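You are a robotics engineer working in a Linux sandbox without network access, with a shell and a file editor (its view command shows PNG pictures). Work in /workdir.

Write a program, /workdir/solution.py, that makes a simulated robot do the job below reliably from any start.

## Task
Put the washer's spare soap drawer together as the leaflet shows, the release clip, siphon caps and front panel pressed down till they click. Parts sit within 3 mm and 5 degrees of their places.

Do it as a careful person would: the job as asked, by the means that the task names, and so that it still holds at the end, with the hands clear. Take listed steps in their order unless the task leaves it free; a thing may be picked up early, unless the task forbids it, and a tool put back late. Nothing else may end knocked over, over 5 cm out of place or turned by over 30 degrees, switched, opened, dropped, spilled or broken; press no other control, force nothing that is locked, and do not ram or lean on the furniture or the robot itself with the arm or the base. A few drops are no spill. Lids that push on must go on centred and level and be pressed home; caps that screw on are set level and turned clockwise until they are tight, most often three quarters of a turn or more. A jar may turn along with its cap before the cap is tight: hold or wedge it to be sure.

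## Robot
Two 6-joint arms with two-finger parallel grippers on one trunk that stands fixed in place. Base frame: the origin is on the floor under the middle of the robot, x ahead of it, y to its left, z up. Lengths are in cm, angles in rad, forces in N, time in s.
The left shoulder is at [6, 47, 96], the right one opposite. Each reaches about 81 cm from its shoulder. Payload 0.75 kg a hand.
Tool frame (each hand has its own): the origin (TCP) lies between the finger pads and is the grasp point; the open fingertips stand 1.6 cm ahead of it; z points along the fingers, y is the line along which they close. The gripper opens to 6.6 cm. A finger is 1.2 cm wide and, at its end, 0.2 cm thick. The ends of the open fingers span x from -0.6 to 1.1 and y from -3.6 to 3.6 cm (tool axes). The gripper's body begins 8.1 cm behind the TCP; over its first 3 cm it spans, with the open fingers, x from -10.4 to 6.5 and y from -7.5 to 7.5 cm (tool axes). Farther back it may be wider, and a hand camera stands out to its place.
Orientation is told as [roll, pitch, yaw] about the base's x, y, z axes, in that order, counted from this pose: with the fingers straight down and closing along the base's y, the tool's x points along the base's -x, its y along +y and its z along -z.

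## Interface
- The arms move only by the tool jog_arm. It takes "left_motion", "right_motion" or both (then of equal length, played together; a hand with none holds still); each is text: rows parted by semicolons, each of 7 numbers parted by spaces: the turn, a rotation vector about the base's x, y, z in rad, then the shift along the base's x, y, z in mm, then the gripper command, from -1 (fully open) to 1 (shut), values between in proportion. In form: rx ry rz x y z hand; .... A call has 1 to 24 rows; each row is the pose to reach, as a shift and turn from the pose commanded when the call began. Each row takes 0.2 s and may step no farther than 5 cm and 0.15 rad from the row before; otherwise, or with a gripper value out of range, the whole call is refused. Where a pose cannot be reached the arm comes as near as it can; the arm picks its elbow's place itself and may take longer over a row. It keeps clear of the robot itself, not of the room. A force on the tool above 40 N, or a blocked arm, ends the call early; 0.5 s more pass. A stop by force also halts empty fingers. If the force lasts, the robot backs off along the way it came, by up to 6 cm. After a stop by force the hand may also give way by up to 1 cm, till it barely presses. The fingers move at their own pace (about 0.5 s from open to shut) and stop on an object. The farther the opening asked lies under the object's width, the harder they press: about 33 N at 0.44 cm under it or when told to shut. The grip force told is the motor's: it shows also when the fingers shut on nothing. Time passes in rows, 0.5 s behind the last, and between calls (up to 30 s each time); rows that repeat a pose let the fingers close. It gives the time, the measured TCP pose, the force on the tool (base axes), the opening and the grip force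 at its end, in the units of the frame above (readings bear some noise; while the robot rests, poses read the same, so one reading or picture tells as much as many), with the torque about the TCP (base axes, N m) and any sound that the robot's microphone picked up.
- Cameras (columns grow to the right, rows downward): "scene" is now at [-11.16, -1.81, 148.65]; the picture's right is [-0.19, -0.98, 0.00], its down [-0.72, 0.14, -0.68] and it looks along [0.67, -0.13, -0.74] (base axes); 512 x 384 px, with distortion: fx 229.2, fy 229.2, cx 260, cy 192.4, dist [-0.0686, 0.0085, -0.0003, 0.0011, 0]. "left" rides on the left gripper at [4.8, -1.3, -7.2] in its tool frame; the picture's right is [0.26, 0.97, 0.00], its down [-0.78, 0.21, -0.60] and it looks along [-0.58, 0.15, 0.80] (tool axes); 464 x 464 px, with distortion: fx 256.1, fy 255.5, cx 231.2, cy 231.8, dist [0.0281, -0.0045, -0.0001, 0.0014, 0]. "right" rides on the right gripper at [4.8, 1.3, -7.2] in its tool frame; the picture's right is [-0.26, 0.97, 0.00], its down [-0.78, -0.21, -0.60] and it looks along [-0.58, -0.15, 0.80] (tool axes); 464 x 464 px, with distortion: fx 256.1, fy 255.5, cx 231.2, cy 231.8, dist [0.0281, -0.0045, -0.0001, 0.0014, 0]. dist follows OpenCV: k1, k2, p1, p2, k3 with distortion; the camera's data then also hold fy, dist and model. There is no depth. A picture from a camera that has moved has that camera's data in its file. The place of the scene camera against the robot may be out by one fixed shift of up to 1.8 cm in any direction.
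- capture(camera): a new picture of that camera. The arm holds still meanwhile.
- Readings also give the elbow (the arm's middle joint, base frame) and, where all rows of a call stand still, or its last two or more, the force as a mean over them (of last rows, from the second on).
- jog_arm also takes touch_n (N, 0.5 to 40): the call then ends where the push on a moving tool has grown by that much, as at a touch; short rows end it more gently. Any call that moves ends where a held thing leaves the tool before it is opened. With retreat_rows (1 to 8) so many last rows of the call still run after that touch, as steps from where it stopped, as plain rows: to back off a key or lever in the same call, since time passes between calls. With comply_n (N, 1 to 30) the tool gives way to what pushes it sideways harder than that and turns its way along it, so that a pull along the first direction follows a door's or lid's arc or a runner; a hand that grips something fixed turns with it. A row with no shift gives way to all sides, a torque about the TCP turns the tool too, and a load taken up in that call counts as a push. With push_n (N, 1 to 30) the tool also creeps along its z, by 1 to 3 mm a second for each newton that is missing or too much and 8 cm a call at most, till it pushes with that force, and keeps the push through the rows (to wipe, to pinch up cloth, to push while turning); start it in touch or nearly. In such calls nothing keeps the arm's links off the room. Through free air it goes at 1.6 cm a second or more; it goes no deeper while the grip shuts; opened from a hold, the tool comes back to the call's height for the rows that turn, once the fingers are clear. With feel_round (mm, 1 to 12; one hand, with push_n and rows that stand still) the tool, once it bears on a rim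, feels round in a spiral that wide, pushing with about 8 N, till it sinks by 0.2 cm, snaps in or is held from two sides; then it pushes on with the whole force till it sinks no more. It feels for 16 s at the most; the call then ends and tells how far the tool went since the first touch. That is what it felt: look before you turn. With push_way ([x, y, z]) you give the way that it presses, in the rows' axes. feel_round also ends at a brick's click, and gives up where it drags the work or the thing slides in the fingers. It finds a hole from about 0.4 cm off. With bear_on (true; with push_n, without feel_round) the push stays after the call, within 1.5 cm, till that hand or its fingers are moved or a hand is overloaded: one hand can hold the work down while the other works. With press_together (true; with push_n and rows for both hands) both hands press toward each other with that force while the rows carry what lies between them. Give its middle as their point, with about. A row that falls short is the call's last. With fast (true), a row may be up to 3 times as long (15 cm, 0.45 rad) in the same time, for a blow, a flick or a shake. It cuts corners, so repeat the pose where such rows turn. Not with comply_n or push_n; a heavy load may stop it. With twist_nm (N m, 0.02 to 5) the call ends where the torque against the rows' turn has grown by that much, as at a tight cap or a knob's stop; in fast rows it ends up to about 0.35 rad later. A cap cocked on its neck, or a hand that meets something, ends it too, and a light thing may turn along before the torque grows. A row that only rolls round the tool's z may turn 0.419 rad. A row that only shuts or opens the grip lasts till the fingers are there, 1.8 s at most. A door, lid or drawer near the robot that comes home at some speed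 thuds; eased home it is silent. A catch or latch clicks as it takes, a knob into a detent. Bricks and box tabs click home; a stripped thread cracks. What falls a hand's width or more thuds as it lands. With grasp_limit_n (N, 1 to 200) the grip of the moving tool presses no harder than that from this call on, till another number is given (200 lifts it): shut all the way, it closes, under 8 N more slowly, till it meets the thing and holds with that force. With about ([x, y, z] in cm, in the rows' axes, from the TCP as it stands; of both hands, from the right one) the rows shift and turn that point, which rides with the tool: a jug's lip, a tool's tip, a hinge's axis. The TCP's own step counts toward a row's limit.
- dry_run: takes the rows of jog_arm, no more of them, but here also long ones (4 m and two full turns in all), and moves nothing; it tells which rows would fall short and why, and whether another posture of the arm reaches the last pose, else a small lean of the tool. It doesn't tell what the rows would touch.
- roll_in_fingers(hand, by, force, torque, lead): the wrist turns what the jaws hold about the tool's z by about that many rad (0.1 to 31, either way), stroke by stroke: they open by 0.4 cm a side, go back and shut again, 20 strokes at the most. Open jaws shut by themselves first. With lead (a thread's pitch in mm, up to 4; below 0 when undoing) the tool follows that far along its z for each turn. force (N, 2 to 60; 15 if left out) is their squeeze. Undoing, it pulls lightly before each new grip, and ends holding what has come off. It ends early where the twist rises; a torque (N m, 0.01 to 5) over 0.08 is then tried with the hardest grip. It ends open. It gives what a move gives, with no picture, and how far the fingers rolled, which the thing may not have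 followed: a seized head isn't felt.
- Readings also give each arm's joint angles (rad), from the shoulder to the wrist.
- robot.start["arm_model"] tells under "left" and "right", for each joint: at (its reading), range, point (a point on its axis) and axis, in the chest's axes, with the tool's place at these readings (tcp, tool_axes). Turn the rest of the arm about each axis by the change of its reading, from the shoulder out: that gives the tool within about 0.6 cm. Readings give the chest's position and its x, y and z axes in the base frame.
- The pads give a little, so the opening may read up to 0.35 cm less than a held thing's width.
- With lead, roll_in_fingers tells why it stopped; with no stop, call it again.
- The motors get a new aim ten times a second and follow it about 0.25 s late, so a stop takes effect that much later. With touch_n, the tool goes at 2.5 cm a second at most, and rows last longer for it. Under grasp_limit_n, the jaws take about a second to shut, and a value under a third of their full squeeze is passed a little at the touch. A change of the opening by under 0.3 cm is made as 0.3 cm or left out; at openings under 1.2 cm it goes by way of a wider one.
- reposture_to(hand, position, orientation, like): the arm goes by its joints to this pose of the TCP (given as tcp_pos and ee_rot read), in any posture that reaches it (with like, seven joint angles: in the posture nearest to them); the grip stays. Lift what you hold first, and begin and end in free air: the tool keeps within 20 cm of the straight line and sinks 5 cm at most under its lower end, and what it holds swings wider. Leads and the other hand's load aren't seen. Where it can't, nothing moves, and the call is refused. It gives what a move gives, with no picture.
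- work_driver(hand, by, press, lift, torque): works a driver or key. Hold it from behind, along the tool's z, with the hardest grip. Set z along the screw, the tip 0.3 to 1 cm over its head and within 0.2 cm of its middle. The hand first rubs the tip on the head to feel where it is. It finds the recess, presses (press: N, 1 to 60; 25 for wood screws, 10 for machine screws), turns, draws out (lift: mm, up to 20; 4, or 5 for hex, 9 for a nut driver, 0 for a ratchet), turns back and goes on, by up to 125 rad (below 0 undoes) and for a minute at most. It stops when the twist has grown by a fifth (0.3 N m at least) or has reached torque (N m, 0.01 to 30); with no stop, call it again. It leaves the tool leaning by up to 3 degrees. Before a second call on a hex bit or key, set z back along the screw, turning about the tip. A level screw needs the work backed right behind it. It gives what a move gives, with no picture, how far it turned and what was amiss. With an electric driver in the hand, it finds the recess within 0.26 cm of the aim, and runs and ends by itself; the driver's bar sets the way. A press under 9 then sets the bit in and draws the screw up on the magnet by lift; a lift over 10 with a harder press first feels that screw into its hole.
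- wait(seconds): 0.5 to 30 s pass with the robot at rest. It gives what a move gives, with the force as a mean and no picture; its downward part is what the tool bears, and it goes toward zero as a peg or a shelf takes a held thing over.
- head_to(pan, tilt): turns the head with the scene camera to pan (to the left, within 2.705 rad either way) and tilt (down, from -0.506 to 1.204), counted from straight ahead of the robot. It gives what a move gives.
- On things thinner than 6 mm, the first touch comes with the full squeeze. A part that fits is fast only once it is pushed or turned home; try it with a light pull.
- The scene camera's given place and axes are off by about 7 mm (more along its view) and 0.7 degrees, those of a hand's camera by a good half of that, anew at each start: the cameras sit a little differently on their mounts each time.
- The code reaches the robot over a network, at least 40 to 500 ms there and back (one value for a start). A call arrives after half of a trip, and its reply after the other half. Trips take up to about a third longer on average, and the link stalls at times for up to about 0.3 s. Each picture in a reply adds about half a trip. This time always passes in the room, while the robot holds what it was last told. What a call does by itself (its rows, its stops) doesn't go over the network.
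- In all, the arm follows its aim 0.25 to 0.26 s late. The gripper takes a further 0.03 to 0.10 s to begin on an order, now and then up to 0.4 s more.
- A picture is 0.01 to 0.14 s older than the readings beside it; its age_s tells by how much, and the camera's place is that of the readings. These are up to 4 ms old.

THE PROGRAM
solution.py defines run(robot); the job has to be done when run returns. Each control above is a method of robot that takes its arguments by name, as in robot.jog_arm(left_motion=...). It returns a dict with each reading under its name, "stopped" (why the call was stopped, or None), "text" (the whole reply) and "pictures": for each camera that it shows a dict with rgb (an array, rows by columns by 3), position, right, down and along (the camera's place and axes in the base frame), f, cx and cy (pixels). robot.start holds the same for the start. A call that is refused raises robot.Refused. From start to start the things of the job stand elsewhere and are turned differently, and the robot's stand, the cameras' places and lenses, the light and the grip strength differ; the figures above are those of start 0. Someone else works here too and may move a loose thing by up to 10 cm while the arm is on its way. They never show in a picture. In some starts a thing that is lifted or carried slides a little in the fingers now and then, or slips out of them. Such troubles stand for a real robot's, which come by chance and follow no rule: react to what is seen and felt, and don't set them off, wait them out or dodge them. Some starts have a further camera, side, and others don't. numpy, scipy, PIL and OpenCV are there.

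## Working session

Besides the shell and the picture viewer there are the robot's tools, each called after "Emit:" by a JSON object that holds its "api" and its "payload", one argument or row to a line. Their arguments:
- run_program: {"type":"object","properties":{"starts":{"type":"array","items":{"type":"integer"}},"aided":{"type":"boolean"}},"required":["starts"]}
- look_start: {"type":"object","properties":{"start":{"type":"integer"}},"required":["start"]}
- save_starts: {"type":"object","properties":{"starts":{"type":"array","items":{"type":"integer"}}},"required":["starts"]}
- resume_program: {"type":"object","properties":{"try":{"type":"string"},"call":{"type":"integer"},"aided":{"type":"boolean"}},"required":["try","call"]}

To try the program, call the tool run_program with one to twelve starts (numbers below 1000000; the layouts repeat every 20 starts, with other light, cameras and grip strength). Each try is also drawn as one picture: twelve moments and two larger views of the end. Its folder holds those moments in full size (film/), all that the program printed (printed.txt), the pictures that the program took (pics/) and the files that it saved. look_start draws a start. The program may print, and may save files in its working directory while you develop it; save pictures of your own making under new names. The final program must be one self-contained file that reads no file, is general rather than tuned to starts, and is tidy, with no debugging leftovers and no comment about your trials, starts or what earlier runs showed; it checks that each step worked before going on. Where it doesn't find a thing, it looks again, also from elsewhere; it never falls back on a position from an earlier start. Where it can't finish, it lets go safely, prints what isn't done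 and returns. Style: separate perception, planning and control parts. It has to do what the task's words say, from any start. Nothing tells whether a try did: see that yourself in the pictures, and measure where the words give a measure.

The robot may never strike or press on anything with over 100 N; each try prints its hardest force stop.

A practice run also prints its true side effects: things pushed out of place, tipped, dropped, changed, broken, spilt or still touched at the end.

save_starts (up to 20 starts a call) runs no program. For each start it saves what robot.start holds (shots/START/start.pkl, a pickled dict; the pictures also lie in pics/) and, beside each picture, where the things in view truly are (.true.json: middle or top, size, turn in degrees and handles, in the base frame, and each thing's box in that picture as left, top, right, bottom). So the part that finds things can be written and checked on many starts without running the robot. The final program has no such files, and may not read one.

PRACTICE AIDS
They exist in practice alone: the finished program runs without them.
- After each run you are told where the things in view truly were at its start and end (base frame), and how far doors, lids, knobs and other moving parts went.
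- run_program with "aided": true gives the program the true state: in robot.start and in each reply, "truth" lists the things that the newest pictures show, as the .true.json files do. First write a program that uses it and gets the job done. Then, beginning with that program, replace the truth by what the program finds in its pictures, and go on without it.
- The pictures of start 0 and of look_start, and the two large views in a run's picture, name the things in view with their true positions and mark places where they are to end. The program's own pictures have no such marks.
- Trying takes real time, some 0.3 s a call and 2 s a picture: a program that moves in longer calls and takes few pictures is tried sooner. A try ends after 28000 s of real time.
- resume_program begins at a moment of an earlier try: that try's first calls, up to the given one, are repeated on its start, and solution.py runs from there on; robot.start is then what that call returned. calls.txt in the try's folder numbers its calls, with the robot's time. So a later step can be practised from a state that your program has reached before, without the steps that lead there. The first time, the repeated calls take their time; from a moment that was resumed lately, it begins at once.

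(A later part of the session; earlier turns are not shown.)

Emit:
{"api": "run_program", "payload": {
  "starts": [3,5,16],
  "aided": true
}}

```text
start 3: the program ran to its end; ended at 810 s after 470 calls; force stops 0; side effects: none; picture: runs/017_start3/film.png
truly, at the start (base frame, cm): soap drawer body middle [49.1, 7.1, 76.4], turned -87.0 degrees; softener insert middle [42.0, 25.6, 75.9], turned 54.0 degrees; bleach insert middle [31.1, 18.1, 75.9], turned -136.0 degrees; liquid detergent gate middle [58.6, 27.3, 76.8], turned 79.0 degrees; siphon cap middle [53.4, -4.7, 76.4], turned 18.0 degrees; siphon cap middle [46.4, -16.9, 76.4], turned -20.0 degrees; release clip middle [62.2, -16.2, 75.1], turned -43.0 degrees; drawer front panel middle [31.9, 1.9, 77.6], turned -113.0 degrees; almond nougat box middle [35.0, 35.0, 75.3], turned -88.0 degrees; saffron tin middle [49.5, 35.5, 75.2], turned -95.0 degrees; olive soap box middle [34.0, 43.8, 75.7], turned -88.0 degrees; sewing kit tin middle [48.0, 44.0, 75.2], turned -92.0 degrees; soap drawer leaflet middle [77.5, 5.7, 87.3], turned -90.0 degrees
truly, at the end (base frame, cm): soap drawer body middle [45.9, 7.2, 76.4], turned -84.0 degrees; softener insert middle [41.3, 5.3, 76.9], turned -84.0 degrees; bleach insert middle [40.6, 0.5, 76.9], turned -84.0 degrees; liquid detergent gate middle [48.8, 12.2, 77.2], turned 96.0 degrees; siphon cap middle [43.6, 5.6, 78.0], turned 28.0 degrees; siphon cap middle [41.8, 0.6, 78.0], turned 121.0 degrees; release clip middle [52.4, 6.5, 77.7], turned 95.0 degrees; drawer front panel middle [35.1, 6.0, 77.7], turned -84.0 degrees; olive soap box middle [34.0, 43.8, 75.7], turned -88.0 degrees; almond nougat box middle [35.0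, 35.0, 75.3], turned -88.0 degrees; brown parcel carton right bottom flap middle [32.0, 59.0, 74.5], turned to -0.0 degrees (shut 90.0, open 0.0); sewing kit tin middle [48.0, 44.0, 75.2], turned -92.0 degrees; saffron tin middle [49.5, 35.5, 75.2], turned -95.0 degrees; brown parcel carton back bottom flap middle [31.6, 62.5, 75.2], turned to 0.0 degrees (shut 90.0, open 0.0); brown parcel carton back wall middle [41.0, 62.5, 75.2], turned to 178.0 degrees (shut 90.0, open 0.0); brown parcel carton back top flap middle [50.4, 62.5, 75.2], turned to 0.0 degrees (shut 90.0, open 0.0)
truly, parts that move: brown parcel carton right bottom flap turns from 90 (shut) to 0 (open) degrees: -0 at the start, -0 to -0 on the way, -0 at the end; brown parcel carton back wall turns from 90 (shut) to 0 (open) degrees: 178 at the start, 178 to 178 on the way, 178 at the end; brown parcel carton back top flap turns from 90 (shut) to 0 (open) degrees: 0 at the start, 0 to 0 on the way, 0 at the end; brown parcel carton back bottom flap turns from 90 (shut) to 0 (open) degrees: 0 at the start, 0 to 0 on the way, 0 at the end; brown parcel carton right top flap turns from 90 (shut) to 0 (open) degrees: -0 at the start, -0 to -0 on the way, -0 at the end; brown parcel carton right wall turns from 90 (shut) to 0 (open) degrees: 2 at the start, 2 to 2 on the way, 2 at the end
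front panel: the drawer's body is no longer there
front panel: the drawer's body is no longer there
front panel: the drawer's body is not to be seen
calls 471 pics 87 cpu 56

start 5: the program ran to its end; ended at 1620 s after 643 calls; force stops 0; side effects: soap bleach is still touched; picture: runs/017_start5/film.png
truly, at the start (base frame, cm): soap drawer body middle [51.7, 6.7, 76.4], turned -89.0 degrees; softener insert middle [36.5, 20.2, 75.9], turned 92.0 degrees; bleach insert middle [33.8, -13.3, 75.9], turned 4.0 degrees; liquid detergent gate middle [57.2, 24.5, 76.8], turned 113.0 degrees; siphon cap middle [34.5, -4.7, 76.4], turned -28.0 degrees; siphon cap middle [56.3, -14.2, 76.4], turned -3.0 degrees; release clip middle [50.6, -8.1, 75.1], turned -102.0 degrees; drawer front panel middle [38.4, 2.4, 77.6], turned -90.0 degrees; almond nougat box middle [35.0, 35.0, 75.3], turned -88.0 degrees; saffron tin middle [49.5, 35.5, 75.2], turned -95.0 degrees; olive soap box middle [34.0, 43.8, 75.7], turned -88.0 degrees; sewing kit tin middle [48.0, 44.0, 75.2], turned -92.0 degrees
truly, at the end (base frame, cm): soap drawer body middle [51.6, 6.8, 76.4], turned -90.0 degrees; softener insert middle [46.8, 5.5, 76.9], turned -90.0 degrees; bleach insert middle [25.1, -37.7, 100.8], turned 94.0 degrees; liquid detergent gate middle [54.9, 11.5, 77.2], turned 91.0 degrees; siphon cap middle [34.5, -4.7, 76.4], turned -28.0 degrees; siphon cap middle [56.3, -14.2, 76.4], turned -3.0 degrees; release clip middle [58.0, 5.5, 77.7], turned -92.0 degrees; drawer front panel middle [38.4, 2.4, 77.6], turned -90.0 degrees; olive soap box middle [34.0, 43.8, 75.7], turned -88.0 degrees; almond nougat box middle [35.0, 35.0, 75.3], turned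 -88.0 degrees; sewing kit tin middle [48.0, 44.0, 75.2], turned -92.0 degrees; saffron tin middle [49.5, 35.5, 75.2], turned -95.0 degrees; brown parcel carton back bottom flap middle [31.6, 62.5, 75.2], turned to 0.0 degrees (shut 90.0, open 0.0); brown parcel carton back wall middle [41.0, 62.5, 75.2], turned to 178.0 degrees (shut 90.0, open 0.0); brown parcel carton back top flap middle [50.4, 62.5, 75.2], turned to 0.0 degrees (shut 90.0, open 0.0)
truly, parts that move: brown parcel carton back top flap turns from 90 (shut) to 0 (open) degrees: 0 at the start, 0 to 0 on the way, 0 at the end; brown parcel carton back wall turns from 90 (shut) to 0 (open) degrees: 178 at the start, 178 to 178 on the way, 178 at the end; brown parcel carton back bottom flap turns from 90 (shut) to 0 (open) degrees: 0 at the start, 0 to 0 on the way, 0 at the end; brown parcel carton right wall turns from 90 (shut) to 0 (open) degrees: 2 at the start, 2 to 2 on the way, 2 at the end; brown parcel carton right top flap turns from 90 (shut) to 0 (open) degrees: -0 at the start, -0 to -0 on the way, -0 at the end
release clip: the release clip is no longer there
bleach insert: the drawer's body is no longer there
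bleach insert: the drawer's body is not to be seen
bleach insert: the drawer's body is not to be seen
bleach insert: the drawer's body is not to be seen
bleach insert: the drawer's body is not to be seen
bleach insert: the drawer's body is not to be seen
bleach insert: the drawer's body is not to be seen
NOT DONE bleach insert
softener's siphon cap: the drawer's body is not to be seen
softener's siphon cap: the drawer's body is not to be seen
softener's siphon cap: the drawer's body is not to be seen
softener's siphon cap: the drawer's body is not to be seen
softener's siphon cap: the drawer's body is not to be seen
softener's siphon cap: the drawer's body is not to be seen
softener's siphon cap: the drawer's body is not to be seen
NOT DONE softener's siphon cap
bleach's siphon cap: the drawer's body is not to be seen
bleach's siphon cap: the drawer's body is not to be seen
bleach's siphon cap: the drawer's body is not to be seen
bleach's siphon cap: the drawer's body is not to be seen
bleach's siphon cap: the drawer's body is not to be seen
bleach's siphon cap: the drawer's body is not to be seen
bleach's siphon cap: the drawer's body is not to be seen
NOT DONE bleach's siphon cap
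front panel: the drawer's body is not to be seen
front panel: the drawer's body is not to be seen
front panel: the drawer's body is not to be seen
front panel: the drawer's body is not to be seen
front panel: the drawer's body is not to be seen
front panel: the drawer's body is not to be seen
front panel: the drawer's body is not to be seen
NOT DONE front panel
calls 644 pics 213 cpu 254

start 16: the program ran to its end; ended at 1286 s after 733 calls; force stops 0; side effects: none; picture: runs/017_start16/film.png
truly, at the start (base frame, cm): soap drawer body middle [48.3, 6.8, 76.4], turned -99.0 degrees; softener insert middle [39.8, 25.8, 75.9], turned 17.0 degrees; bleach insert middle [33.2, -12.6, 75.9], turned 120.0 degrees; liquid detergent gate middle [29.6, 27.3, 76.8], turned 48.0 degrees; siphon cap middle [47.0, -8.6, 76.4], turned 16.0 degrees; siphon cap middle [60.2, -15.3, 76.4], turned -8.0 degrees; release clip middle [52.5, -8.3, 75.1], turned -126.0 degrees; drawer front panel middle [28.9, 7.2, 77.6], turned -92.0 degrees; almond nougat box middle [35.0, 35.0, 75.3], turned -88.0 degrees; saffron tin middle [49.5, 35.5, 75.2], turned -95.0 degrees; olive soap box middle [34.0, 43.8, 75.7], turned -88.0 degrees; soap drawer leaflet middle [74.0, 10.5, 87.3], turned -96.0 degrees; sewing kit tin middle [48.0, 44.0, 75.2], turned -92.0 degrees
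truly, at the end (base frame, cm): soap drawer body middle [48.3, 6.9, 76.4], turned -100.0 degrees; softener insert middle [43.3, 6.3, 76.9], turned -100.0 degrees; bleach insert middle [41.3, 1.9, 76.9], turned -100.0 degrees; liquid detergent gate middle [52.3, 10.9, 77.2], turned -100.0 degrees; siphon cap middle [42.5, 1.7, 78.0], turned 24.0 degrees; siphon cap middle [45.6, 5.9, 78.0], turned -2.0 degrees; release clip middle [41.1, -7.3, 75.1], turned -165.0 degrees; drawer front panel middle [37.5, 8.7, 77.7], turned -100.0 degrees; olive soap box middle [34.0, 43.8, 75.7], turned -88.0 degrees; almond nougat box middle [35.0, 35.0, 75.3], turned -88.0 degrees; sewing kit tin middle [48.0, 44.0, 75.2], turned -92.0 degrees; saffron tin middle [49.5, 35.5, 75.2], turned -95.0 degrees; brown parcel carton back bottom flap middle [31.6, 62.5, 75.2], turned to 0.0 degrees (shut 90.0, open 0.0); brown parcel carton back wall middle [41.0, 62.5, 75.2], turned to 178.0 degrees (shut 90.0, open 0.0); brown parcel carton back top flap middle [50.4, 62.5, 75.2], turned to 0.0 degrees (shut 90.0, open 0.0)
truly, parts that move: brown parcel carton back wall turns from 90 (shut) to 0 (open) degrees: 178 at the start, 178 to 178 on the way, 178 at the end; brown parcel carton back top flap turns from 90 (shut) to 0 (open) degrees: 0 at the start, 0 to 0 on the way, 0 at the end; brown parcel carton back bottom flap turns from 90 (shut) to 0 (open) degrees: 0 at the start, 0 to 0 on the way, 0 at the end; brown parcel carton right top flap turns from 90 (shut) to 0 (open) degrees: -0 at the start, -0 to -0 on the way, -0 at the end; brown parcel carton right wall turns from 90 (shut) to 0 (open) degrees: 2 at the start, 2 to 2 on the way, 2 at the end
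release clip: things stand otherwise at the release clip
release clip: no hand gets at the release clip
release clip: no hand gets at the release clip
release clip: no hand gets at the release clip
release clip: no hand gets at the release clip
release clip: no hand gets at the release clip
release clip: no hand gets at the release clip
NOT DONE release clip
front panel: the drawer's body is no longer there
front panel: the front panel does not go in
front panel: the front panel does not go in
front panel: the drawer's body is no longer there
calls 734 pics 128 cpu 140
```

```bash
cd /workdir && grep -v "^# .* pic" runs/017_start3/trace.txt | grep -v "^    " | cut -c1-150
```

```text
detergent gate [('l', 10, 1.4), ('l', 10, 1.4)] t 99.6
  grasp [ 0.09 -0.02  0.05] opening 1.29 1.4
  held 0.61 138 [-0.01 -0.06 -0.01] [ 0.32  0.07 -0.01]
  held 0.62 140 [ 0.    0.02 -0.  ] [ 0.49  0.02 -0.1 ]
  body 0.89 537 [-0.02  0.01  0.  ]
  miss [0.03 0.11 5.63] 0.6
  held 0.7 159 [-0.   -0.01  0.01] [-0.05  0.04  0.13]
  body 0.86 413 [-0.01  0.01 -0.  ]
  miss [ 0.03 -0.04  3.7 ] 0.3
  held 0.7 108 [ 0.05 -0.01  0.01] [-0.17 -0.55  0.17]
  body 0.86 328 [ 0.02  0.03 -0.01]
  miss [0.01 0.05 0.12] 0.7
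  press 6 [ 0.02 -0.01 -0.05] [-9.4  5.2  9. ] 0.907
  clicked False drop 0.0
  body 0.86 477 [-0.03 -0.02  0.01]
  seating [(np.float64(0.05), np.float64(0.77), 161), (np.float64(0.07), np.float64(0.77), 161)]
  seating [-0.02 -0.    0.05] 0.4
release clip [('r', 20, 2.4), ('r', 20, 2.4), ('l', 30, 2.4), ('l', 30, 2.4)] t 170.2
  grasp [-0.16  0.01 -0.07] opening 2.31 2.4
  held 0.62 161 [ 0.05 -0.05  0.03] [-0.15  0.   -0.58]
  held 0.58 149 [-0.01  0.08  0.02] [1.58 0.4  0.36]
  down [0.17 0.11 0.14]
release clip [('l', 30, 2.4), ('l', 30, 2.4)] t 217.8
  grasp [-0.1   0.21 -0.11] opening 2.31 2.4
  held 0.86 205 [-0.17  0.03  0.05] [-0.07  0.04  1.41]
  held 0.84 202 [ 0.01 -0.02  0.01] [-0.19  0.58 -0.28]
  body 0.81 294 [-0.03  0.04  0.03]
  miss [-0.16  0.14  3.08] 0.9
  held 0.84 201 [ 0.   -0.01  0.01] [ 0.09  0.11 -0.24]
  body 0.74 229 [-0.    0.02 -0.  ]
  miss [-0.03  0.    1.36] 0.4
  held 0.8 193 [ 0.   -0.02  0.01] [-0.13  0.06  0.2 ]
  body 0.72 144 [-0.06  0.03 -0.01]
  miss [-0.04  0.05  0.13] 0.3
  press 14 [ 0.04 -0.   -0.06] [ 4.4 -5.8 17.6] 1.022
# 128 jog_arm snap None False
  press 24 [ 0.05 -0.01 -0.18] [ 5.9 -5.9 28.1] 1.045
  clicked True drop 0.0
  body 0.83 278 [-0.03  0.03  0.01]
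  seating [(np.float64(0.03), np.float64(0.7), 211), (np.float64(0.14), np.float64(0.73), 256)]
  seating [ 0.04 -0.12  0.14] 1.8
softener insert [('l', 1, 4.3), ('l', 0, 4.3)] t 267.3
  grasp [ 0.02  0.01 -0.02] opening 4.16 4.3
  held 0.81 303 [ 0.04 -0.01 -0.01] [-0.24  0.16 -0.08]
  held 0.78 289 [-0.02 -0.01 -0.01] [-0.24  0.31 -0.05]
  body 0.91 201 [ 0.01 -0.01 -0.01]
  miss [-0.04  0.1   6.1 ] 0.6
  held 0.79 294 [-0.    0.01  0.01] [0.12 0.01 0.  ]
  body 0.87 192 [-0.02  0.01 -0.  ]
  miss [ 0.06 -0.05  4.37] 0.2
  held 0.79 292 [-0. -0. -0.] [-0.01  0.03  0.01]
  body 0.74 140 [-0.03 -0.01  0.02]
  miss [ 0.01 -0.03  0.3 ] 0.3
  clicked False drop 0.25
  body 0.81 319 [ 0.05  0.02 -0.01]
  seating [(np.float64(-0.02), np.float64(0.85), 332), (np.float64(-0.0), np.float64(0.85), 333)]
  seating [ 0.04 -0.03 -0.02] 0.7
bleach insert [('l', 10, 4.3), ('l', 10, 4.3)] t 319.9
  grasp [-0.1  -0.12  0.01] opening 4.16 4.3
  held 0.68 272 [0.19 0.07 0.02] [0.12 0.03 0.15]
  held 0.72 291 [-0.01  0.1  -0.04] [0.87 0.07 0.07]
  body 0.73 360 [-0.01  0.01 -0.07]
  miss [0.11 0.15 6.19] 0.7
  held 0.66 266 [-0.01  0.01 -0.01] [0.06 0.16 0.1 ]
  body 0.73 359 [0.03 0.01 0.02]
  miss [ 0.1  -0.09  4.38] 0.3
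  held 0.67 267 [ 0. -0.  0.] [-0.01 -0.01 -0.02]
  body 0.73 356 [ 0.01 -0.04  0.01]
  miss [ 0.04 -0.08  4.49] 0.1
  held 0.65 262 [-0. -0.  0.] [-0.02  0.02 -0.02]
  body 0.68 340 [-0.01 -0.01  0.  ]
  miss [0.01 0.02 4.22] 0.4
  held 0.84 263 [ 0.02 -0.09  0.05] [-0.85 -0.27 -0.05]
  body 0.69 322 [-0.09  0.03 -0.03]
  miss [-0.04  0.03  1.75] 0.9
  clicked False drop 1.5
  body 0.78 504 [-0.01 -0.03  0.05]
  seating [(np.float64(-0.0), np.float64(0.8), 251), (np.float64(0.03), np.float64(0.8), 253)]
  seating [-0.    0.01 -0.  ] 0.2
siphon cap [('r', 30, 1.8), ('r', 30, 1.8)] t 393.7
  grasp [-0.04  0.03 -0.02] opening 1.65 1.8
  held 0.58 95 [-0.04  0.04 -0.02] [-0.   -0.06 -1.01]
  held 0.6 97 [ 0.04  0.02 -0.02] [ 0.1  -0.96  0.02]
  body 0.78 432 [-0.05 -0.06 -0.03]
  miss [-0.01  0.11  4.94] 1.2
  held 0.7 114 [-0.03 -0.01 -0.  ] [-0.34  0.31  0.01]
  body 0.77 323 [ 0.02  0.01 -0.  ]
  miss [-0.02 -0.01  3.13] 0.5
  held 0.61 82 [-0.03 -0.03  0.01] [-0.13  0.67 -0.02]
  body 0.7 218 [-0.05 -0.   -0.  ]
  miss [0.02 0.09 0.21] 1.0
# 245 jog_arm snap None False
  press 14 [-0.06 -0.08 -0.32] [-2.4 -3.7 15.3] 1.0
  clicked True drop 0.0
  body 0.74 359 [-0.04 -0.04 -0.03]
  seating [(np.float64(-0.07), np.float64(0.62), 117), (np.float64(-0.07), np.float64(0.62), 117)]
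  seating [-0.03  0.03 -0.07] 1.3
siphon cap [('r', 20, 1.8), ('r', 20, 1.8)] t 443.7
  grasp [-0.12  0.01 -0.01] opening 1.64 1.8
  held 0.52 79 [ 0.07  0.01 -0.03] [0.05 0.07 1.2 ]
  held 0.62 94 [-0.01 -0.02  0.02] [-0.25  0.31 -0.  ]
  body 0.75 496 [0.07 0.04 0.01]
  miss [-0.22  0.25  5.27] 0.2
  held 0.66 101 [ 0.01  0.01 -0.02] [ 0.12 -0.01 -0.  ]
  body 0.71 457 [0.01 0.02 0.02]
  miss [0.04 0.   3.09] 0.4
  held 0.58 78 [-0.    0.05 -0.05] [ 1.09  0.18 -0.  ]
  body 0.68 375 [-0.04  0.   -0.03]
  miss [-0.03 -0.04  0.23] 0.5
  press 14 [ 0.07 -0.03 -0.18] [-4.3 -5.1 16.7] 0.898
  press 24 [ 0.03 -0.05 -0.2 ] [ 4.5  5.3 25.3] 0.92
# 277 jog_arm snap None False
  press 34 [-0.03 -0.05 -0.32] [ 3.9  4.9 33.3] 0.942
  clicked True drop 0.0
  body 0.7 545 [-0.06 -0.1   0.01]
  seating [(np.float64(0.03), np.float64(0.69), 142), (np.float64(0.03), np.float64(0.69), 142)]
  seating [-0.    0.08  0.03] 1.1
front panel [('l', 1, 1.4), ('l', 0, 1.4)] t 489.0
  grasp [ 0.06 -0.02 -0.08] opening 1.31 1.4
  held 0.73 115 [-0.05  0.06  0.01] [-0.42  0.1   0.03]
  held 0.71 112 [-0.07 -0.    0.01] [-0.09 -0.03  0.08]
  body 0.72 110 [ 0.01 -0.01  0.05]
  miss [0.2  0.02 7.18] 0.5
  held 0.77 125 [-0.03 -0.   -0.02] [ 0.05 -0.2   0.02]
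  body 0.68 112 [ 0.    0.08 -0.11]
  miss [-0.05 -0.07  5.27] 0.2
  held 0.77 128 [0.03 0.01 0.01] [ 0.06 -0.14  0.04]
  body 0.83 113 [ 0.   -0.05  0.1 ]
  miss [0.03 0.03 5.11] 0.3
  held 0.68 113 [-0.03  0.01  0.01] [0.1  0.18 0.13]
  body 0.81 103 [-0.   -0.01  0.  ]
  miss [ 0.15 -0.1   4.73] 0.8
  blocked
  held 0.75 125 [0.02 0.01 0.01] [ 0.08 -0.04 -0.03]
  body 0.84 105 [ 0.01 -0.    0.  ]
  miss [ 0.03 -0.03  5.13] 0.2
  held 0.74 120 [ 0.03 -0.   -0.  ] [ 0.    0.07 -0.09]
  body 0.82 101 [ 0.01 -0.01 -0.  ]
  miss [ 0.1  -0.15  4.72] 0.5
  blocked
  held 0.76 122 [0.02 0.02 0.01] [0.11 0.   0.01]
  body 0.85 104 [-0.01 -0.02 -0.  ]
  miss [0.02 0.01 5.11] 0.2
  held 0.88 92 [ 0.    0.   -0.01] [ 0.06  0.39 -0.15]
  body 0.79 57 [ 0.03 -0.   -0.02]
!! front panel: the drawer's body is no longer there
  body 0.54 218 [ 0.35 -0.01 -0.03]
body search False [50.43  7.42 73.85]
  held 0.69 112 [ 0.   -0.01  0.01] [-0.11  0.02  0.03]
  down [ 0.06 -0.03  0.06]
front panel [('r', 0, 1.4), ('r', 0, 1.4), ('l', 50, 1.4), ('l', 50, 1.4)] t 595.6
  grasp [-0.01  0.08  0.04] opening 1.31 1.4
  held 0.7 157 [-0.01 -0.01 -0.02] [0.23 0.04 0.01]
  held 0.6 130 [ 0.    0.01 -0.03] [ 0.09 -0.15  0.12]
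  down [-0.06  0.15  0.08]
front panel [('l', 50, 1.4), ('l', 50, 1.4)] t 633.3
  grasp [-0.02  0.02 -0.08] opening 1.31 1.4
  held 0.72 171 [0.04 0.03 0.05] [ 0.22 -0.13 -0.22]
  held 0.64 146 [ 0.04  0.02 -0.02] [ 0.37 -0.16  0.12]
  body 0.48 100 [-0.29 -0.01  0.03]
!! front panel: the drawer's body is no longer there
  body 0.25 158 [ 0.2  -0.02 -0.04]
body search True [50.43  7.42 73.85]
  body 0.45 235 [ 0.04  0.04 -0.02]
body search True [50.43  7.42 73.85]
  body 0.16 67 [-0.74  0.79 -0.01]
body search True [50.43  7.42 73.85]
  body 0.35 193 [ 0.05 -0.02  0.01]
body search True [50.43  7.42 73.85]
  body 0.19 91 [ 0.99 -0.07  0.07]
body search True [50.43  7.42 73.85]
!! front panel: the drawer's body is not to be seen
  body 0.35 98 [0.05 0.18 0.08]
body search True [50.43  7.42 73.85]
  body 0.19 104 [ 0.13 -0.03  0.03]
body search True [50.43  7.42 73.85]
  body 0.5 344 [ 0.   -0.02  0.02]
body search False [46.32  7.48 73.9 ]
  held 0.41 97 [-0.32 -0.06  0.46] [0.07 3.52 0.58]
  down [-0.14 -0.18  0.32]
front panel [('l', 0, 1.4), ('l', 0, 1.4)] t 745.5
  grasp [-0.06  0.    0.03] opening 1.33 1.4
  held 0.72 114 [-0.02  0.02 -0.03] [-0.38  0.03 -0.03]
  held 0.78 118 [ 0.04 -0.01  0.02] [-0.13  0.01 -0.06]
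  body 0.84 149 [-0.01  0.01  0.01]
  miss [-0.07  0.04  7.03] 0.7
  held 0.73 114 [-0.03  0.02  0.  ] [ 0.15 -0.08 -0.09]
  body 0.84 115 [-0.02  0.   -0.02]
  miss [ 0.02 -0.05  5.25] 0.2
  held 0.88 93 [-0.01  0.01 -0.01] [ 0.1  -0.   -0.07]
  body 0.87 62 [-0.03  0.05 -0.01]
  miss [ 0.04 -0.05  0.18] 0.2
# 464 jog_arm snap None False
  press 14 [ 0.02 -0.02 -0.14] [-4.5  4.1 17.7] 0.682
  clicked True drop 0.0
  body 0.7 145 [ 0.06 -0.06  0.06]
  seating [(np.float64(-0.03), np.float64(0.82), 173), (np.float64(-0.03), np.float64(0.82), 173)]
  seating [-0.03 -0.01 -0.03] 0.5
!! calls 471 pics 87 cpu 56
```

View /workdir/runs/017_start3/film.png

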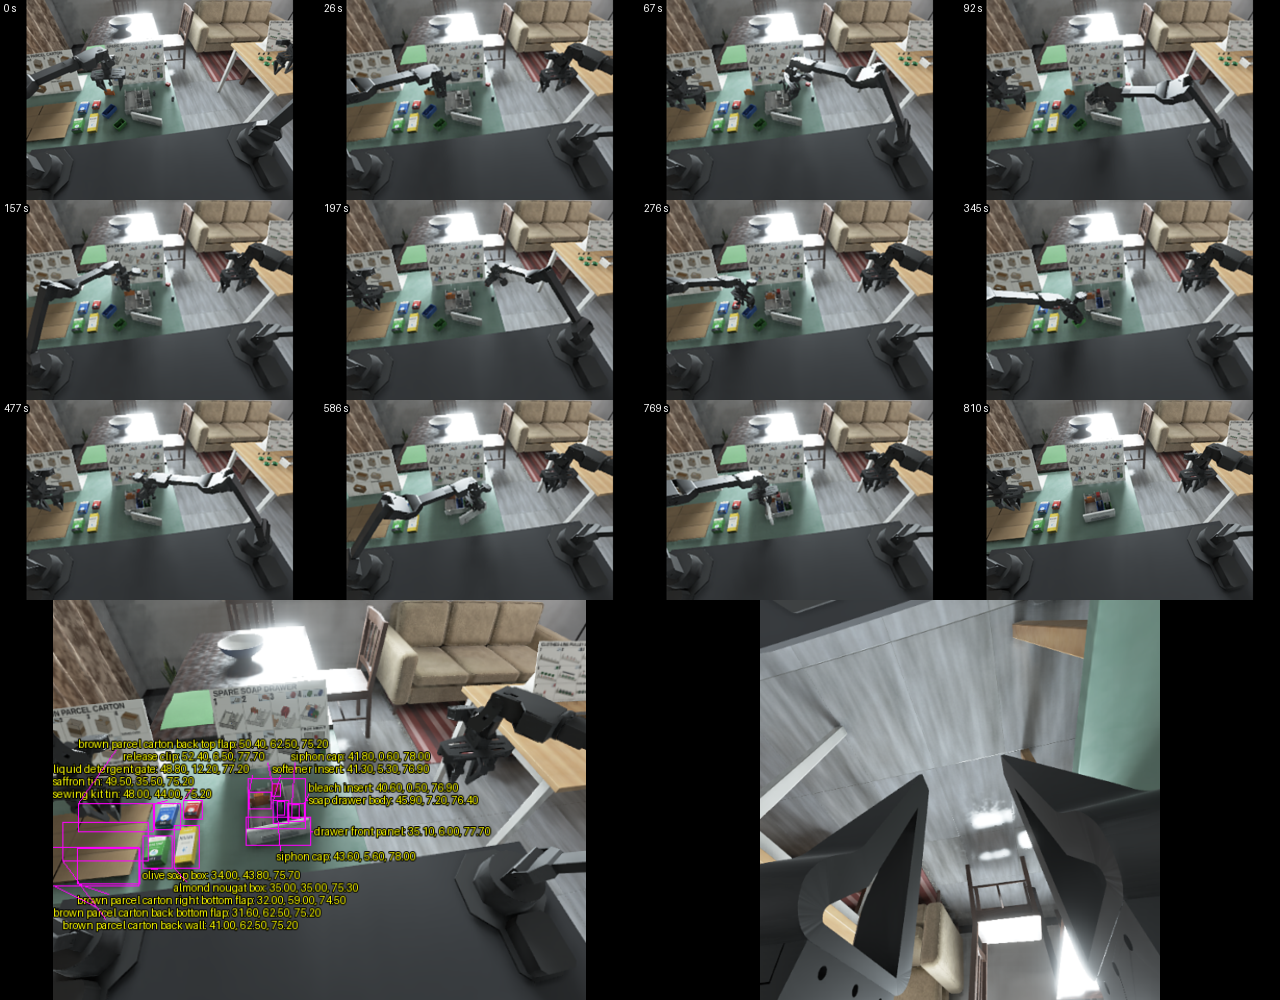

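```bash
cd /workdir && awk '/^front panel \[\(.l., 1,/{f=1} f' runs/017_start3/trace.txt | sed -n 14,75p | grep -v "held\|body" | cut -c1-120; echo ======; awk '/^front panel \[/{f=1} f' runs/017_start16/trace.txt | grep -v "held\|  body\|# .* pic" | cut -c1-120 | head -150
```

```text
# 298 pic
  miss [0.2  0.02 7.18] 0.5
# 301 pic
  miss [-0.05 -0.07  5.27] 0.2
# 308 pic
  miss [0.03 0.03 5.11] 0.3
    [ 0.05 -0.01  4.61] 0.13 [ 1.2 -1.2  6.6]
    [ 0.14 -0.14  4.57] 0.59 [-0.4  0.4 12.4]
# 311 pic
  miss [ 0.15 -0.1   4.73] 0.8
  blocked
# 320 pic
  miss [ 0.03 -0.03  5.13] 0.2
    [ 0.04 -0.05  4.64] 0.14 [ 1.7 -0.5  4.9]
    [ 0.1  -0.13  4.59] 0.59 [ 2.6 -3.2 14.3]
# 323 pic
  miss [ 0.1  -0.15  4.72] 0.5
  blocked
# 329 pic
  miss [0.02 0.01 5.11] 0.2
    [-0.05  0.08  4.48] 0.02 [ 0.1 -0.6  1.5]
    [-0.02 -0.01  3.98] 0.02 [ 0.2 -2.2  1.7]
    [ 0.02 -0.04  3.5 ] 0.04 [ 0.2 -1.3  3. ]
    [ 0.01 -0.06  3.07] 0.11 [ 1.1 -0.3  3.1]
    [ 0.08 -0.07  2.5 ] 0.04 [ 1.7 -1.1  3. ]
    [ 0.02 -0.01  1.99] 0.03 [ 0.6 -1.   1.7]
    [ 0.03 -0.02  1.49] 0.03 [ 0.9 -1.4  2.4]
    [-0.   -0.01  0.97] 0.01 [ 1.5 -1.1  3. ]
    [-0.01  0.05  0.4 ] 0 [0.  0.6 2.3]
    [ 0.04 -0.04  0.1 ] 0.1 [ 1.2 -1.4  2.3]
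    [ 0.04 -0.02  0.05] 0.17 [ 2.8 -2.6  4. ]
# 341 pic
# 344 pic
# 346 pic
    [-0.04  0.    0.8 ] 0.16 [0.5 0.2 2.2]
    [ 0.01 -0.03  0.29] 0.15 [ 1.5 -1.7  2.3]
    [ 0.06 -0.03  0.06] 0.21 [-1.6  1.6  4.8]
  down [ 0.06 -0.03  0.06]
front panel [('r', 0, 1.4), ('r', 0, 1.4), ('l', 50, 1.4), ('l', 50, 1.4)] t 595.6
# 356 pic
    [ 0.   -0.02  2.86] 0.08 [-1.3 -2.9  2.1]
    [0.08 0.14 2.56] 0.28 [1.7 0.9 2.9]
======
front panel [('l', 0, 1.4), ('l', 0, 1.4)] t 622.9
    [ 0.01 -0.04  3.16] 0.04 [ 0.4 -0.9  3.8]
    [0.07 0.04 2.53] 0 [ 0.8 -0.5  3.4]
    [ 0.07 -0.01  2.12] 0.09 [ 0.7 -1.5  3.6]
    [ 0.1  -0.02  1.66] 0.13 [ 1.  -2.1  2.8]
    [0.09 0.03 1.  ] 0 [ 0.3 -1.1  2.5]
    [0.07 0.06 0.52] 0.02 [ 0.5 -0.8  1.9]
    [ 0.08  0.02 -0.05] 0 [ 0.6 -1.   3.8]
  grasp [ 0.08  0.02 -0.05] opening 1.29 1.4
  miss [-0.19  0.18  7.07] 0.7
!! front panel: the drawer's body is no longer there
body search True [47.93  6.95 73.86]
body search False [47.94  6.9  73.79]
    [ 0.02 -0.06  0.98] 0.02 [ 0.2 -1.1  2.7]
    [ 0.09 -0.08  0.63] 0.17 [ 2.2 -1.  11. ]
    [ 0.16 -0.15  0.64] 0.68 [-2.7  0.8 16.4]
  down [ 0.16 -0.15  0.64]
front panel [('l', 0, 1.4), ('l', 0, 1.4)] t 686.2
    [ 0.03 -0.01  3.1 ] 0 [ 2.  -0.7  2.5]
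    [ 0.09 -0.03  2.68] 0.08 [ 0.5 -1.1  3.8]
    [ 0.08 -0.02  2.02] 0 [-0.3  0.2  3. ]
    [0.02 0.04 1.63] 0.11 [ 2.2 -0.7  3.6]
    [-0.03  0.02  1.13] 0.11 [ 1.  -0.6  2.4]
    [-0.04  0.05  0.61] 0.09 [ 0.8 -0.7  2.7]
    [0.   0.03 0.03] 0.01 [ 2.1 -0.4  3.4]
  grasp [0.   0.03 0.03] opening 1.29 1.4
  miss [0.1  0.01 7.16] 0.2
  miss [-0.08 -0.24  4.98] 0.5
  miss [ 0.15 -0.03  5.24] 0.4
  miss [-0.01  0.04  5.16] 0.5
    [ 0.04 -0.08  4.64] 0.12 [ 0.7 -1.6  5.8]
    [ 0.15 -0.21  4.6 ] 0.59 [ 0.6 -0.7 11. ]
  miss [ 0.06 -0.07  4.75] 0.7
  blocked
  miss [0.04 0.01 5.25] 0.7
    [ 0.11 -0.02  4.76] 0.15 [-1.7  2.5  5.5]
    [ 0.09 -0.18  4.67] 0.56 [-1.3  1.1 12.6]
  miss [ 0.09 -0.05  4.81] 0.8
  blocked
  miss [0.03 0.04 5.18] 0.3
    [0.06 0.03 4.44] 0 [ 0.2 -1.9  1.7]
    [ 0.09 -0.04  4.38] 0.44 [ 0.4 -1.8 10.8]
    [ 0.21 -0.2   4.35] 0.91 [-1.9  1.2 15.7]
  miss [0.02 0.03 4.45] 0.5
  blocked
!! front panel: the front panel does not go in
    [-0.05 -0.05  0.78] 0 [-0.7  0.3  1.9]
    [-0.02 -0.09  0.44] 0.16 [ 0.8 -1.2  3.3]
    [ 0.05 -0.16  0.09] 0.25 [ 1.8 -1.5  3.9]
    [ 0.09 -0.16  0.07] 0.35 [ 3.  -5.1 10.3]
  down [ 0.09 -0.16  0.07]
front panel [('l', 0, 1.4), ('l', 0, 1.4)] t 801.2
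    [ 0.03 -0.11  3.04] 0.01 [ 0.  -0.9  1.6]
    [-0.04 -0.04  2.44] 0 [-0.5  1.2  2.8]
    [-0.04 -0.01  2.  ] 0.06 [ 1.9 -0.3  3.9]
    [-0.02 -0.03  1.48] 0.04 [ 1.  -1.3  3.1]
    [-0.04 -0.    1.08] 0.14 [ 0.7 -1.9  3.6]
    [-0.02 -0.03  0.46] 0.02 [ 0.  -0.6  3. ]
    [-0.05 -0.   -0.01] 0.01 [ 0.6 -0.6  2.9]
  grasp [-0.05 -0.   -0.01] opening 1.29 1.4
  miss [-0.36  0.12  7.09] 0.6
  miss [0.03 0.27 5.33] 0.8
  miss [0.08 0.12 5.24] 0.3
  miss [-0.08  0.05  5.05] 0.6
  miss [ 0.08 -0.1   4.96] 0.5
    [ 0.12 -0.15  4.6 ] 0.22 [ 2.3 -3.8  5.8]
    [ 0.08 -0.19  4.54] 0.66 [ 1.6 -1.7 14.3]
  miss [0.12 0.11 4.85] 0.6
  blocked
  miss [-0.06 -0.22  4.86] 0.8
  miss [0.02 0.24 5.37] 0.6
  miss [-0.05 -0.02  5.23] 0.5
    [ 0.04 -0.03  4.76] 0.19 [-0.4 -0.4  6.2]
    [ 0.15 -0.25  4.67] 0.61 [-0.1 -0.2 14.2]
  miss [ 0.1  -0.25  4.66] 0.7
  blocked
  miss [-0.01  0.13  5.16] 0.6
  miss [-0.06  0.07  5.12] 0.3
  miss [0.05 0.01 5.12] 0.4
    [ 0.11 -0.04  4.6 ] 0.11 [ 1.3 -1.3  2.6]
    [ 0.2  -0.03  4.41] 0.42 [ 2.  -2.2 12. ]
    [ 0.29 -0.14  4.41] 0.93 [ 0.4 -0.2 15.8]
  miss [ 0.1  -0.12  4.63] 1.4
  blocked
!! front panel: the front panel does not go in
    [-0.01  0.02  1.01] 0 [ 1.7 -1.6  1.8]
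    [-0.06 -0.06  0.36] 0 [-0.5  0.   1.7]
    [-0.07 -0.05  0.05] 0.05 [ 1.4 -0.8  2.3]
  down [-0.07 -0.05  0.05]
front panel [('l', 0, 1.4), ('l', 0, 1.4)] t 965.8
    [-0.07 -0.04  3.25] 0.21 [-1.1 -0.1  3. ]
    [-0.01 -0.15  2.76] 0.22 [ 0.2 -1.   3.7]
    [-0.02 -0.13  2.2 ] 0.16 [0.4 0.  2.5]
    [ 0.01 -0.13  1.77] 0.23 [ 1.3 -0.8  3.4]
    [-0.03 -0.02  1.34] 0.3 [ 0.8 -0.7  4. ]
    [-0.06  0.04  0.73] 0.19 [-0.9  0.1  2.4]
    [-0.04  0.06  0.3 ] 0.27 [ 0.2 -1.   3.4]
    [-0.05  0.04 -0.17] 0.09 [-0.9  1.6  2.6]
  grasp [-0.05  0.04 -0.17] opening 1.33 1.4
  miss [-0.18  0.16  7.07] 0.6
  miss [-0.05  0.07  5.13] 0.3
  miss [0.01 0.12 5.08] 0.2
  miss [0.03 0.02 5.19] 0.6
    [ 0.05 -0.03  4.68] 0.14 [ 0.3 -0.7  2.5]
    [ 0.17 -0.16  4.55] 0.51 [ 1.7  0.  10.6]
    [ 0.16 -0.17  4.5 ] 0.96 [ 0.9 -1.2 16.6]
  miss [0.08 0.05 4.53] 1.5
  blocked
  miss [0.05 0.28 5.2 ] 0.7
  miss [-0.1  -0.22  5.1 ] 0.6
  miss [0.04 0.24 5.33] 0.6
  miss [ 0.01 -0.18  5.03] 0.6
    [-0.03 -0.15  4.49] 0.1 [ 1.1 -0.4  3.2]
    [-0.02 -0.17  4.01] 0.12 [ 0.3 -0.8  3.1]
    [-0.07 -0.13  3.56] 0.17 [ 1.2 -1.6  3. ]
    [-0.04 -0.08  2.95] 0.06 [ 1.1 -1.3  3.2]
    [-0.06 -0.02  2.46] 0.07 [ 1.1 -1.4  2.4]
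    [-0.06  0.    1.91] 0.02 [ 1.5 -0.8  2.8]
    [-0.07  0.01  1.46] 0.07 [ 0.8 -1.2  2.1]
    [-0.07  0.07  0.83] 0 [-0.7  1.   2. ]
    [-0.07  0.09  0.27] 0 [-2.3  1.2  2.4]
    [-0.03  0.07  0.01] 0.01 [-2.2  2.3  3. ]
!! front panel: the drawer's body is no longer there
body search True [48.45  6.72 73.9 ]
body search True [48.45  6.72 73.9 ]
body search True [48.45  6.72 73.9 ]
body search True [48.45  6.72 73.9 ]
body search False [48.32  6.85 73.8 ]
    [-0.06  0.07  0.83] 0 [-0.1  0.2  3. ]
    [-0.03  0.14  0.22] 0 [-4.2  6.8  3.4]
    [0.04 0.02 0.15] 0.15 [-5.2  9.8  3.9]
    [ 0.07 -0.05  0.11] 0.27 [-4.4  7.4  4.4]
    [ 0.07 -0.07  0.11] 0.39 [-4.2  7.5  4.5]
    [ 0.09 -0.08  0.1 ] 0.5 [ 0.4 -0.4 11. ]
    [ 0.09 -0.09  0.09] 0.61 [ 2.8 -6.5 12.3]
  down [ 0.09 -0.09  0.09]
front panel [('l', 0, 1.4), ('l', 0, 1.4)] t 1133.5
    [ 0.09 -0.1   2.99] 0.1 [ 1.2 -2.2  1.8]
    [0.05 0.02 2.51] 0.12 [ 0.9 -2.4  3.2]
    [0.01 0.1  1.95] 0.06 [ 1.3 -3.   3.5]
    [-0.01  0.14  1.37] 0 [-2.2  4.8  1.7]
    [-0.01  0.11  0.8 ] 0 [-1.3  4.2  1.9]
    [ 0.04 -0.    0.44] 0.14 [-1.5  2.2  3.1]
    [ 0.06 -0.02 -0.03] 0.11 [-0.7  1.3  3.1]
  grasp [ 0.06 -0.02 -0.03] opening 1.29 1.4
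  miss [-0.19 -0.12  6.38] 0.6
  miss [-0.18 -0.2   5.03] 0.2
  miss [0.05 0.17 5.42] 0.7
  miss [-0.05  0.26  5.27] 0.6
  miss [0.01 0.04 5.29] 0.3
```

```bash
cd /workdir && grep -v "^    " runs/017_start5/trace.txt | cut -c1-130 | awk '/^release clip/{f=1} f' | grep -v "# .* pic" | head -70; echo =====; grep -v "^    " runs/017_start16/trace.txt | cut -c1-130 | awk '/^release clip/{f=1} f' | grep -v "# .* pic" | head -12
```

```text
release clip [('r', 20, 2.4), ('r', 20, 2.4), ('l', 40, 2.4), ('l', 40, 2.4)] t 214.9
!! release clip: the release clip is no longer there
search ['release clip'] [51.4  -7.4  75.65]
search ['release clip'] [49.8  -9.   75.65]
search ['release clip'] [49.8  -9.   75.65]
release clip [('r', 30, 3.2), ('r', 30, 3.2), ('l', 40, 2.4), ('l', 40, 2.4)] t 244.6
  grasp [-0.16 -0.02 -0.01] opening 3.13 3.2
  held 0.61 31 [ 0.   -0.03 -0.01] [-0.   -0.01  0.11]
  held 0.67 163 [0.04 0.01 0.04] [-0.25 -0.84  0.38]
  down [-0.1   0.11  0.19]
release clip [('l', 40, 2.4), ('l', 40, 2.4)] t 278.4
  grasp [-0.16  0.13 -0.11] opening 2.3 2.4
  held 0.65 158 [0.   0.13 0.07] [-0.08  0.08  1.67]
  held 0.73 171 [-0.01 -0.04  0.03] [0.04 0.64 0.96]
  body 0.75 277 [0.01 0.02 0.01]
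  miss [0.04 0.13 3.28] 1.4
  held 0.73 172 [-0.02 -0.02 -0.02] [-0.91  0.53  0.28]
  body 0.66 198 [-0.01 -0.    0.  ]
  miss [-0.04  0.03  1.32] 1.5
  held 0.69 154 [ 0.03 -0.02 -0.02] [-0.89  0.05 -0.98]
  body 0.63 135 [-0.08  0.1  -0.01]
  miss [-0.04  0.07  0.1 ] 2.9
# 157 jog_arm snap None False
  press 14 [ 0.03 -0.01 -0.11] [-5.6  7.9 17.8] 1.074
  clicked True drop 0.0
  body 0.77 245 [-0.04  0.05 -0.01]
  seating [(np.float64(-0.02), np.float64(0.8), 240), (np.float64(-0.02), np.float64(0.8), 240)]
  seating [ 0.    0.03 -0.02] 2.2
softener insert [('l', 10, 4.3), ('l', 10, 4.3)] t 330.6
  grasp [0.02 0.05 0.03] opening 4.18 4.3
  held 0.8 292 [0.07 0.03 0.02] [-0.11  0.26  0.22]
  held 0.85 315 [-0.08  0.    0.02] [0.08 1.26 0.02]
  body 0.94 172 [ 0.04 -0.04  0.02]
  miss [-0.04  0.27  6.13] 1.8
  held 0.85 314 [-0.01  0.01  0.01] [ 0.12  0.14 -0.  ]
  body 0.86 173 [ 0.   -0.03 -0.02]
  miss [0.16 0.06 4.32] 0.3
  held 0.85 314 [ 0. -0. -0.] [-0.06 -0.02 -0.  ]
  body 0.86 171 [-0.01  0.02  0.03]
  miss [-0.01  0.03  4.14] 0.3
  held 0.85 311 [ 0.01 -0.   -0.01] [-0.02 -0.13  0.04]
  body 0.81 150 [-0.01 -0.01  0.01]
  miss [-0.06  0.03  0.14] 0.4
  clicked False drop 0.25
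  body 0.77 308 [-0.01  0.18 -0.02]
  seating [(np.float64(-0.01), np.float64(0.85), 327), (np.float64(-0.01), np.float64(0.85), 327)]
  seating [-0.04 -0.05 -0.01] 1.3
bleach insert [('r', 20, 4.3), ('r', 20, 4.3)] t 398.3
  grasp [-0.04 -0.08 -0.01] opening 4.18 4.3
  held 0.78 228 [-0.02  0.01  0.03] [ 0.06 -0.16 -0.45]
  held 0.75 219 [ 0.03 -0.    0.01] [-0.   -0.53 -0.07]
  body 0.85 104 [-0.17 -0.15 -0.09]
  miss [0.22 0.   6.15] 1.0
  held 0.79 228 [-0.  0.  0.] [0.   0.1  0.05]
  body 0.82 69 [0.03 0.01 0.03]
  miss [-0.03  0.11  3.95] 0.4
  held 0.78 229 [ 0.   -0.01  0.  ] [-0.11 -0.1  -0.04]
  body 0.83 75 [-0.02 -0.02 -0.02]
  miss [ 0.22 -0.04  4.25] 0.2
  held 0.79 231 [-0.    0.01 -0.  ] [0.09 0.1  0.01]
  body 0.86 82 [-0.01  0.01  0.02]
  miss [0.09 0.1  4.29] 0.3
  held 0.79 229 [ 0. -0. -0.] [-0.04 -0.02 -0.02]
  body 0.8 62 [-0.01  0.01 -0.01]
  miss [ 0.09 -0.14  3.98] 0.6
  held 0.77 224 [-0.01  0.01  0.  ] [0.14 0.09 0.04]
  body 0.79 18 [ 0.22 -0.04  0.04]
!! bleach insert: the drawer's body is no longer there
  body 0.31 188 [0.01 0.   0.03]
body search True [52.33  7.28 73.62]
=====
release clip [('r', 10, 3.2), ('r', 10, 3.2), ('l', 20, 2.4), ('l', 20, 2.4)] t 218.2
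  grasp [-0.11 -0.11  0.06] opening 3.12 3.2
  held 0.54 135 [-0.07  0.08  0.04] [-0.01  0.06 -0.38]
  held 0.67 166 [ 0.04 -0.01  0.06] [-0.29 -1.57  0.4 ]
  down [0.15 0.18 0.24]
release clip [('l', 20, 2.4), ('l', 20, 2.4)] t 259.9
!! release clip: things stand otherwise at the release clip
!! release clip: no hand gets at the release clip
!! release clip: no hand gets at the release clip
!! release clip: no hand gets at the release clip
!! release clip: no hand gets at the release clip
!! release clip: no hand gets at the release clip
```

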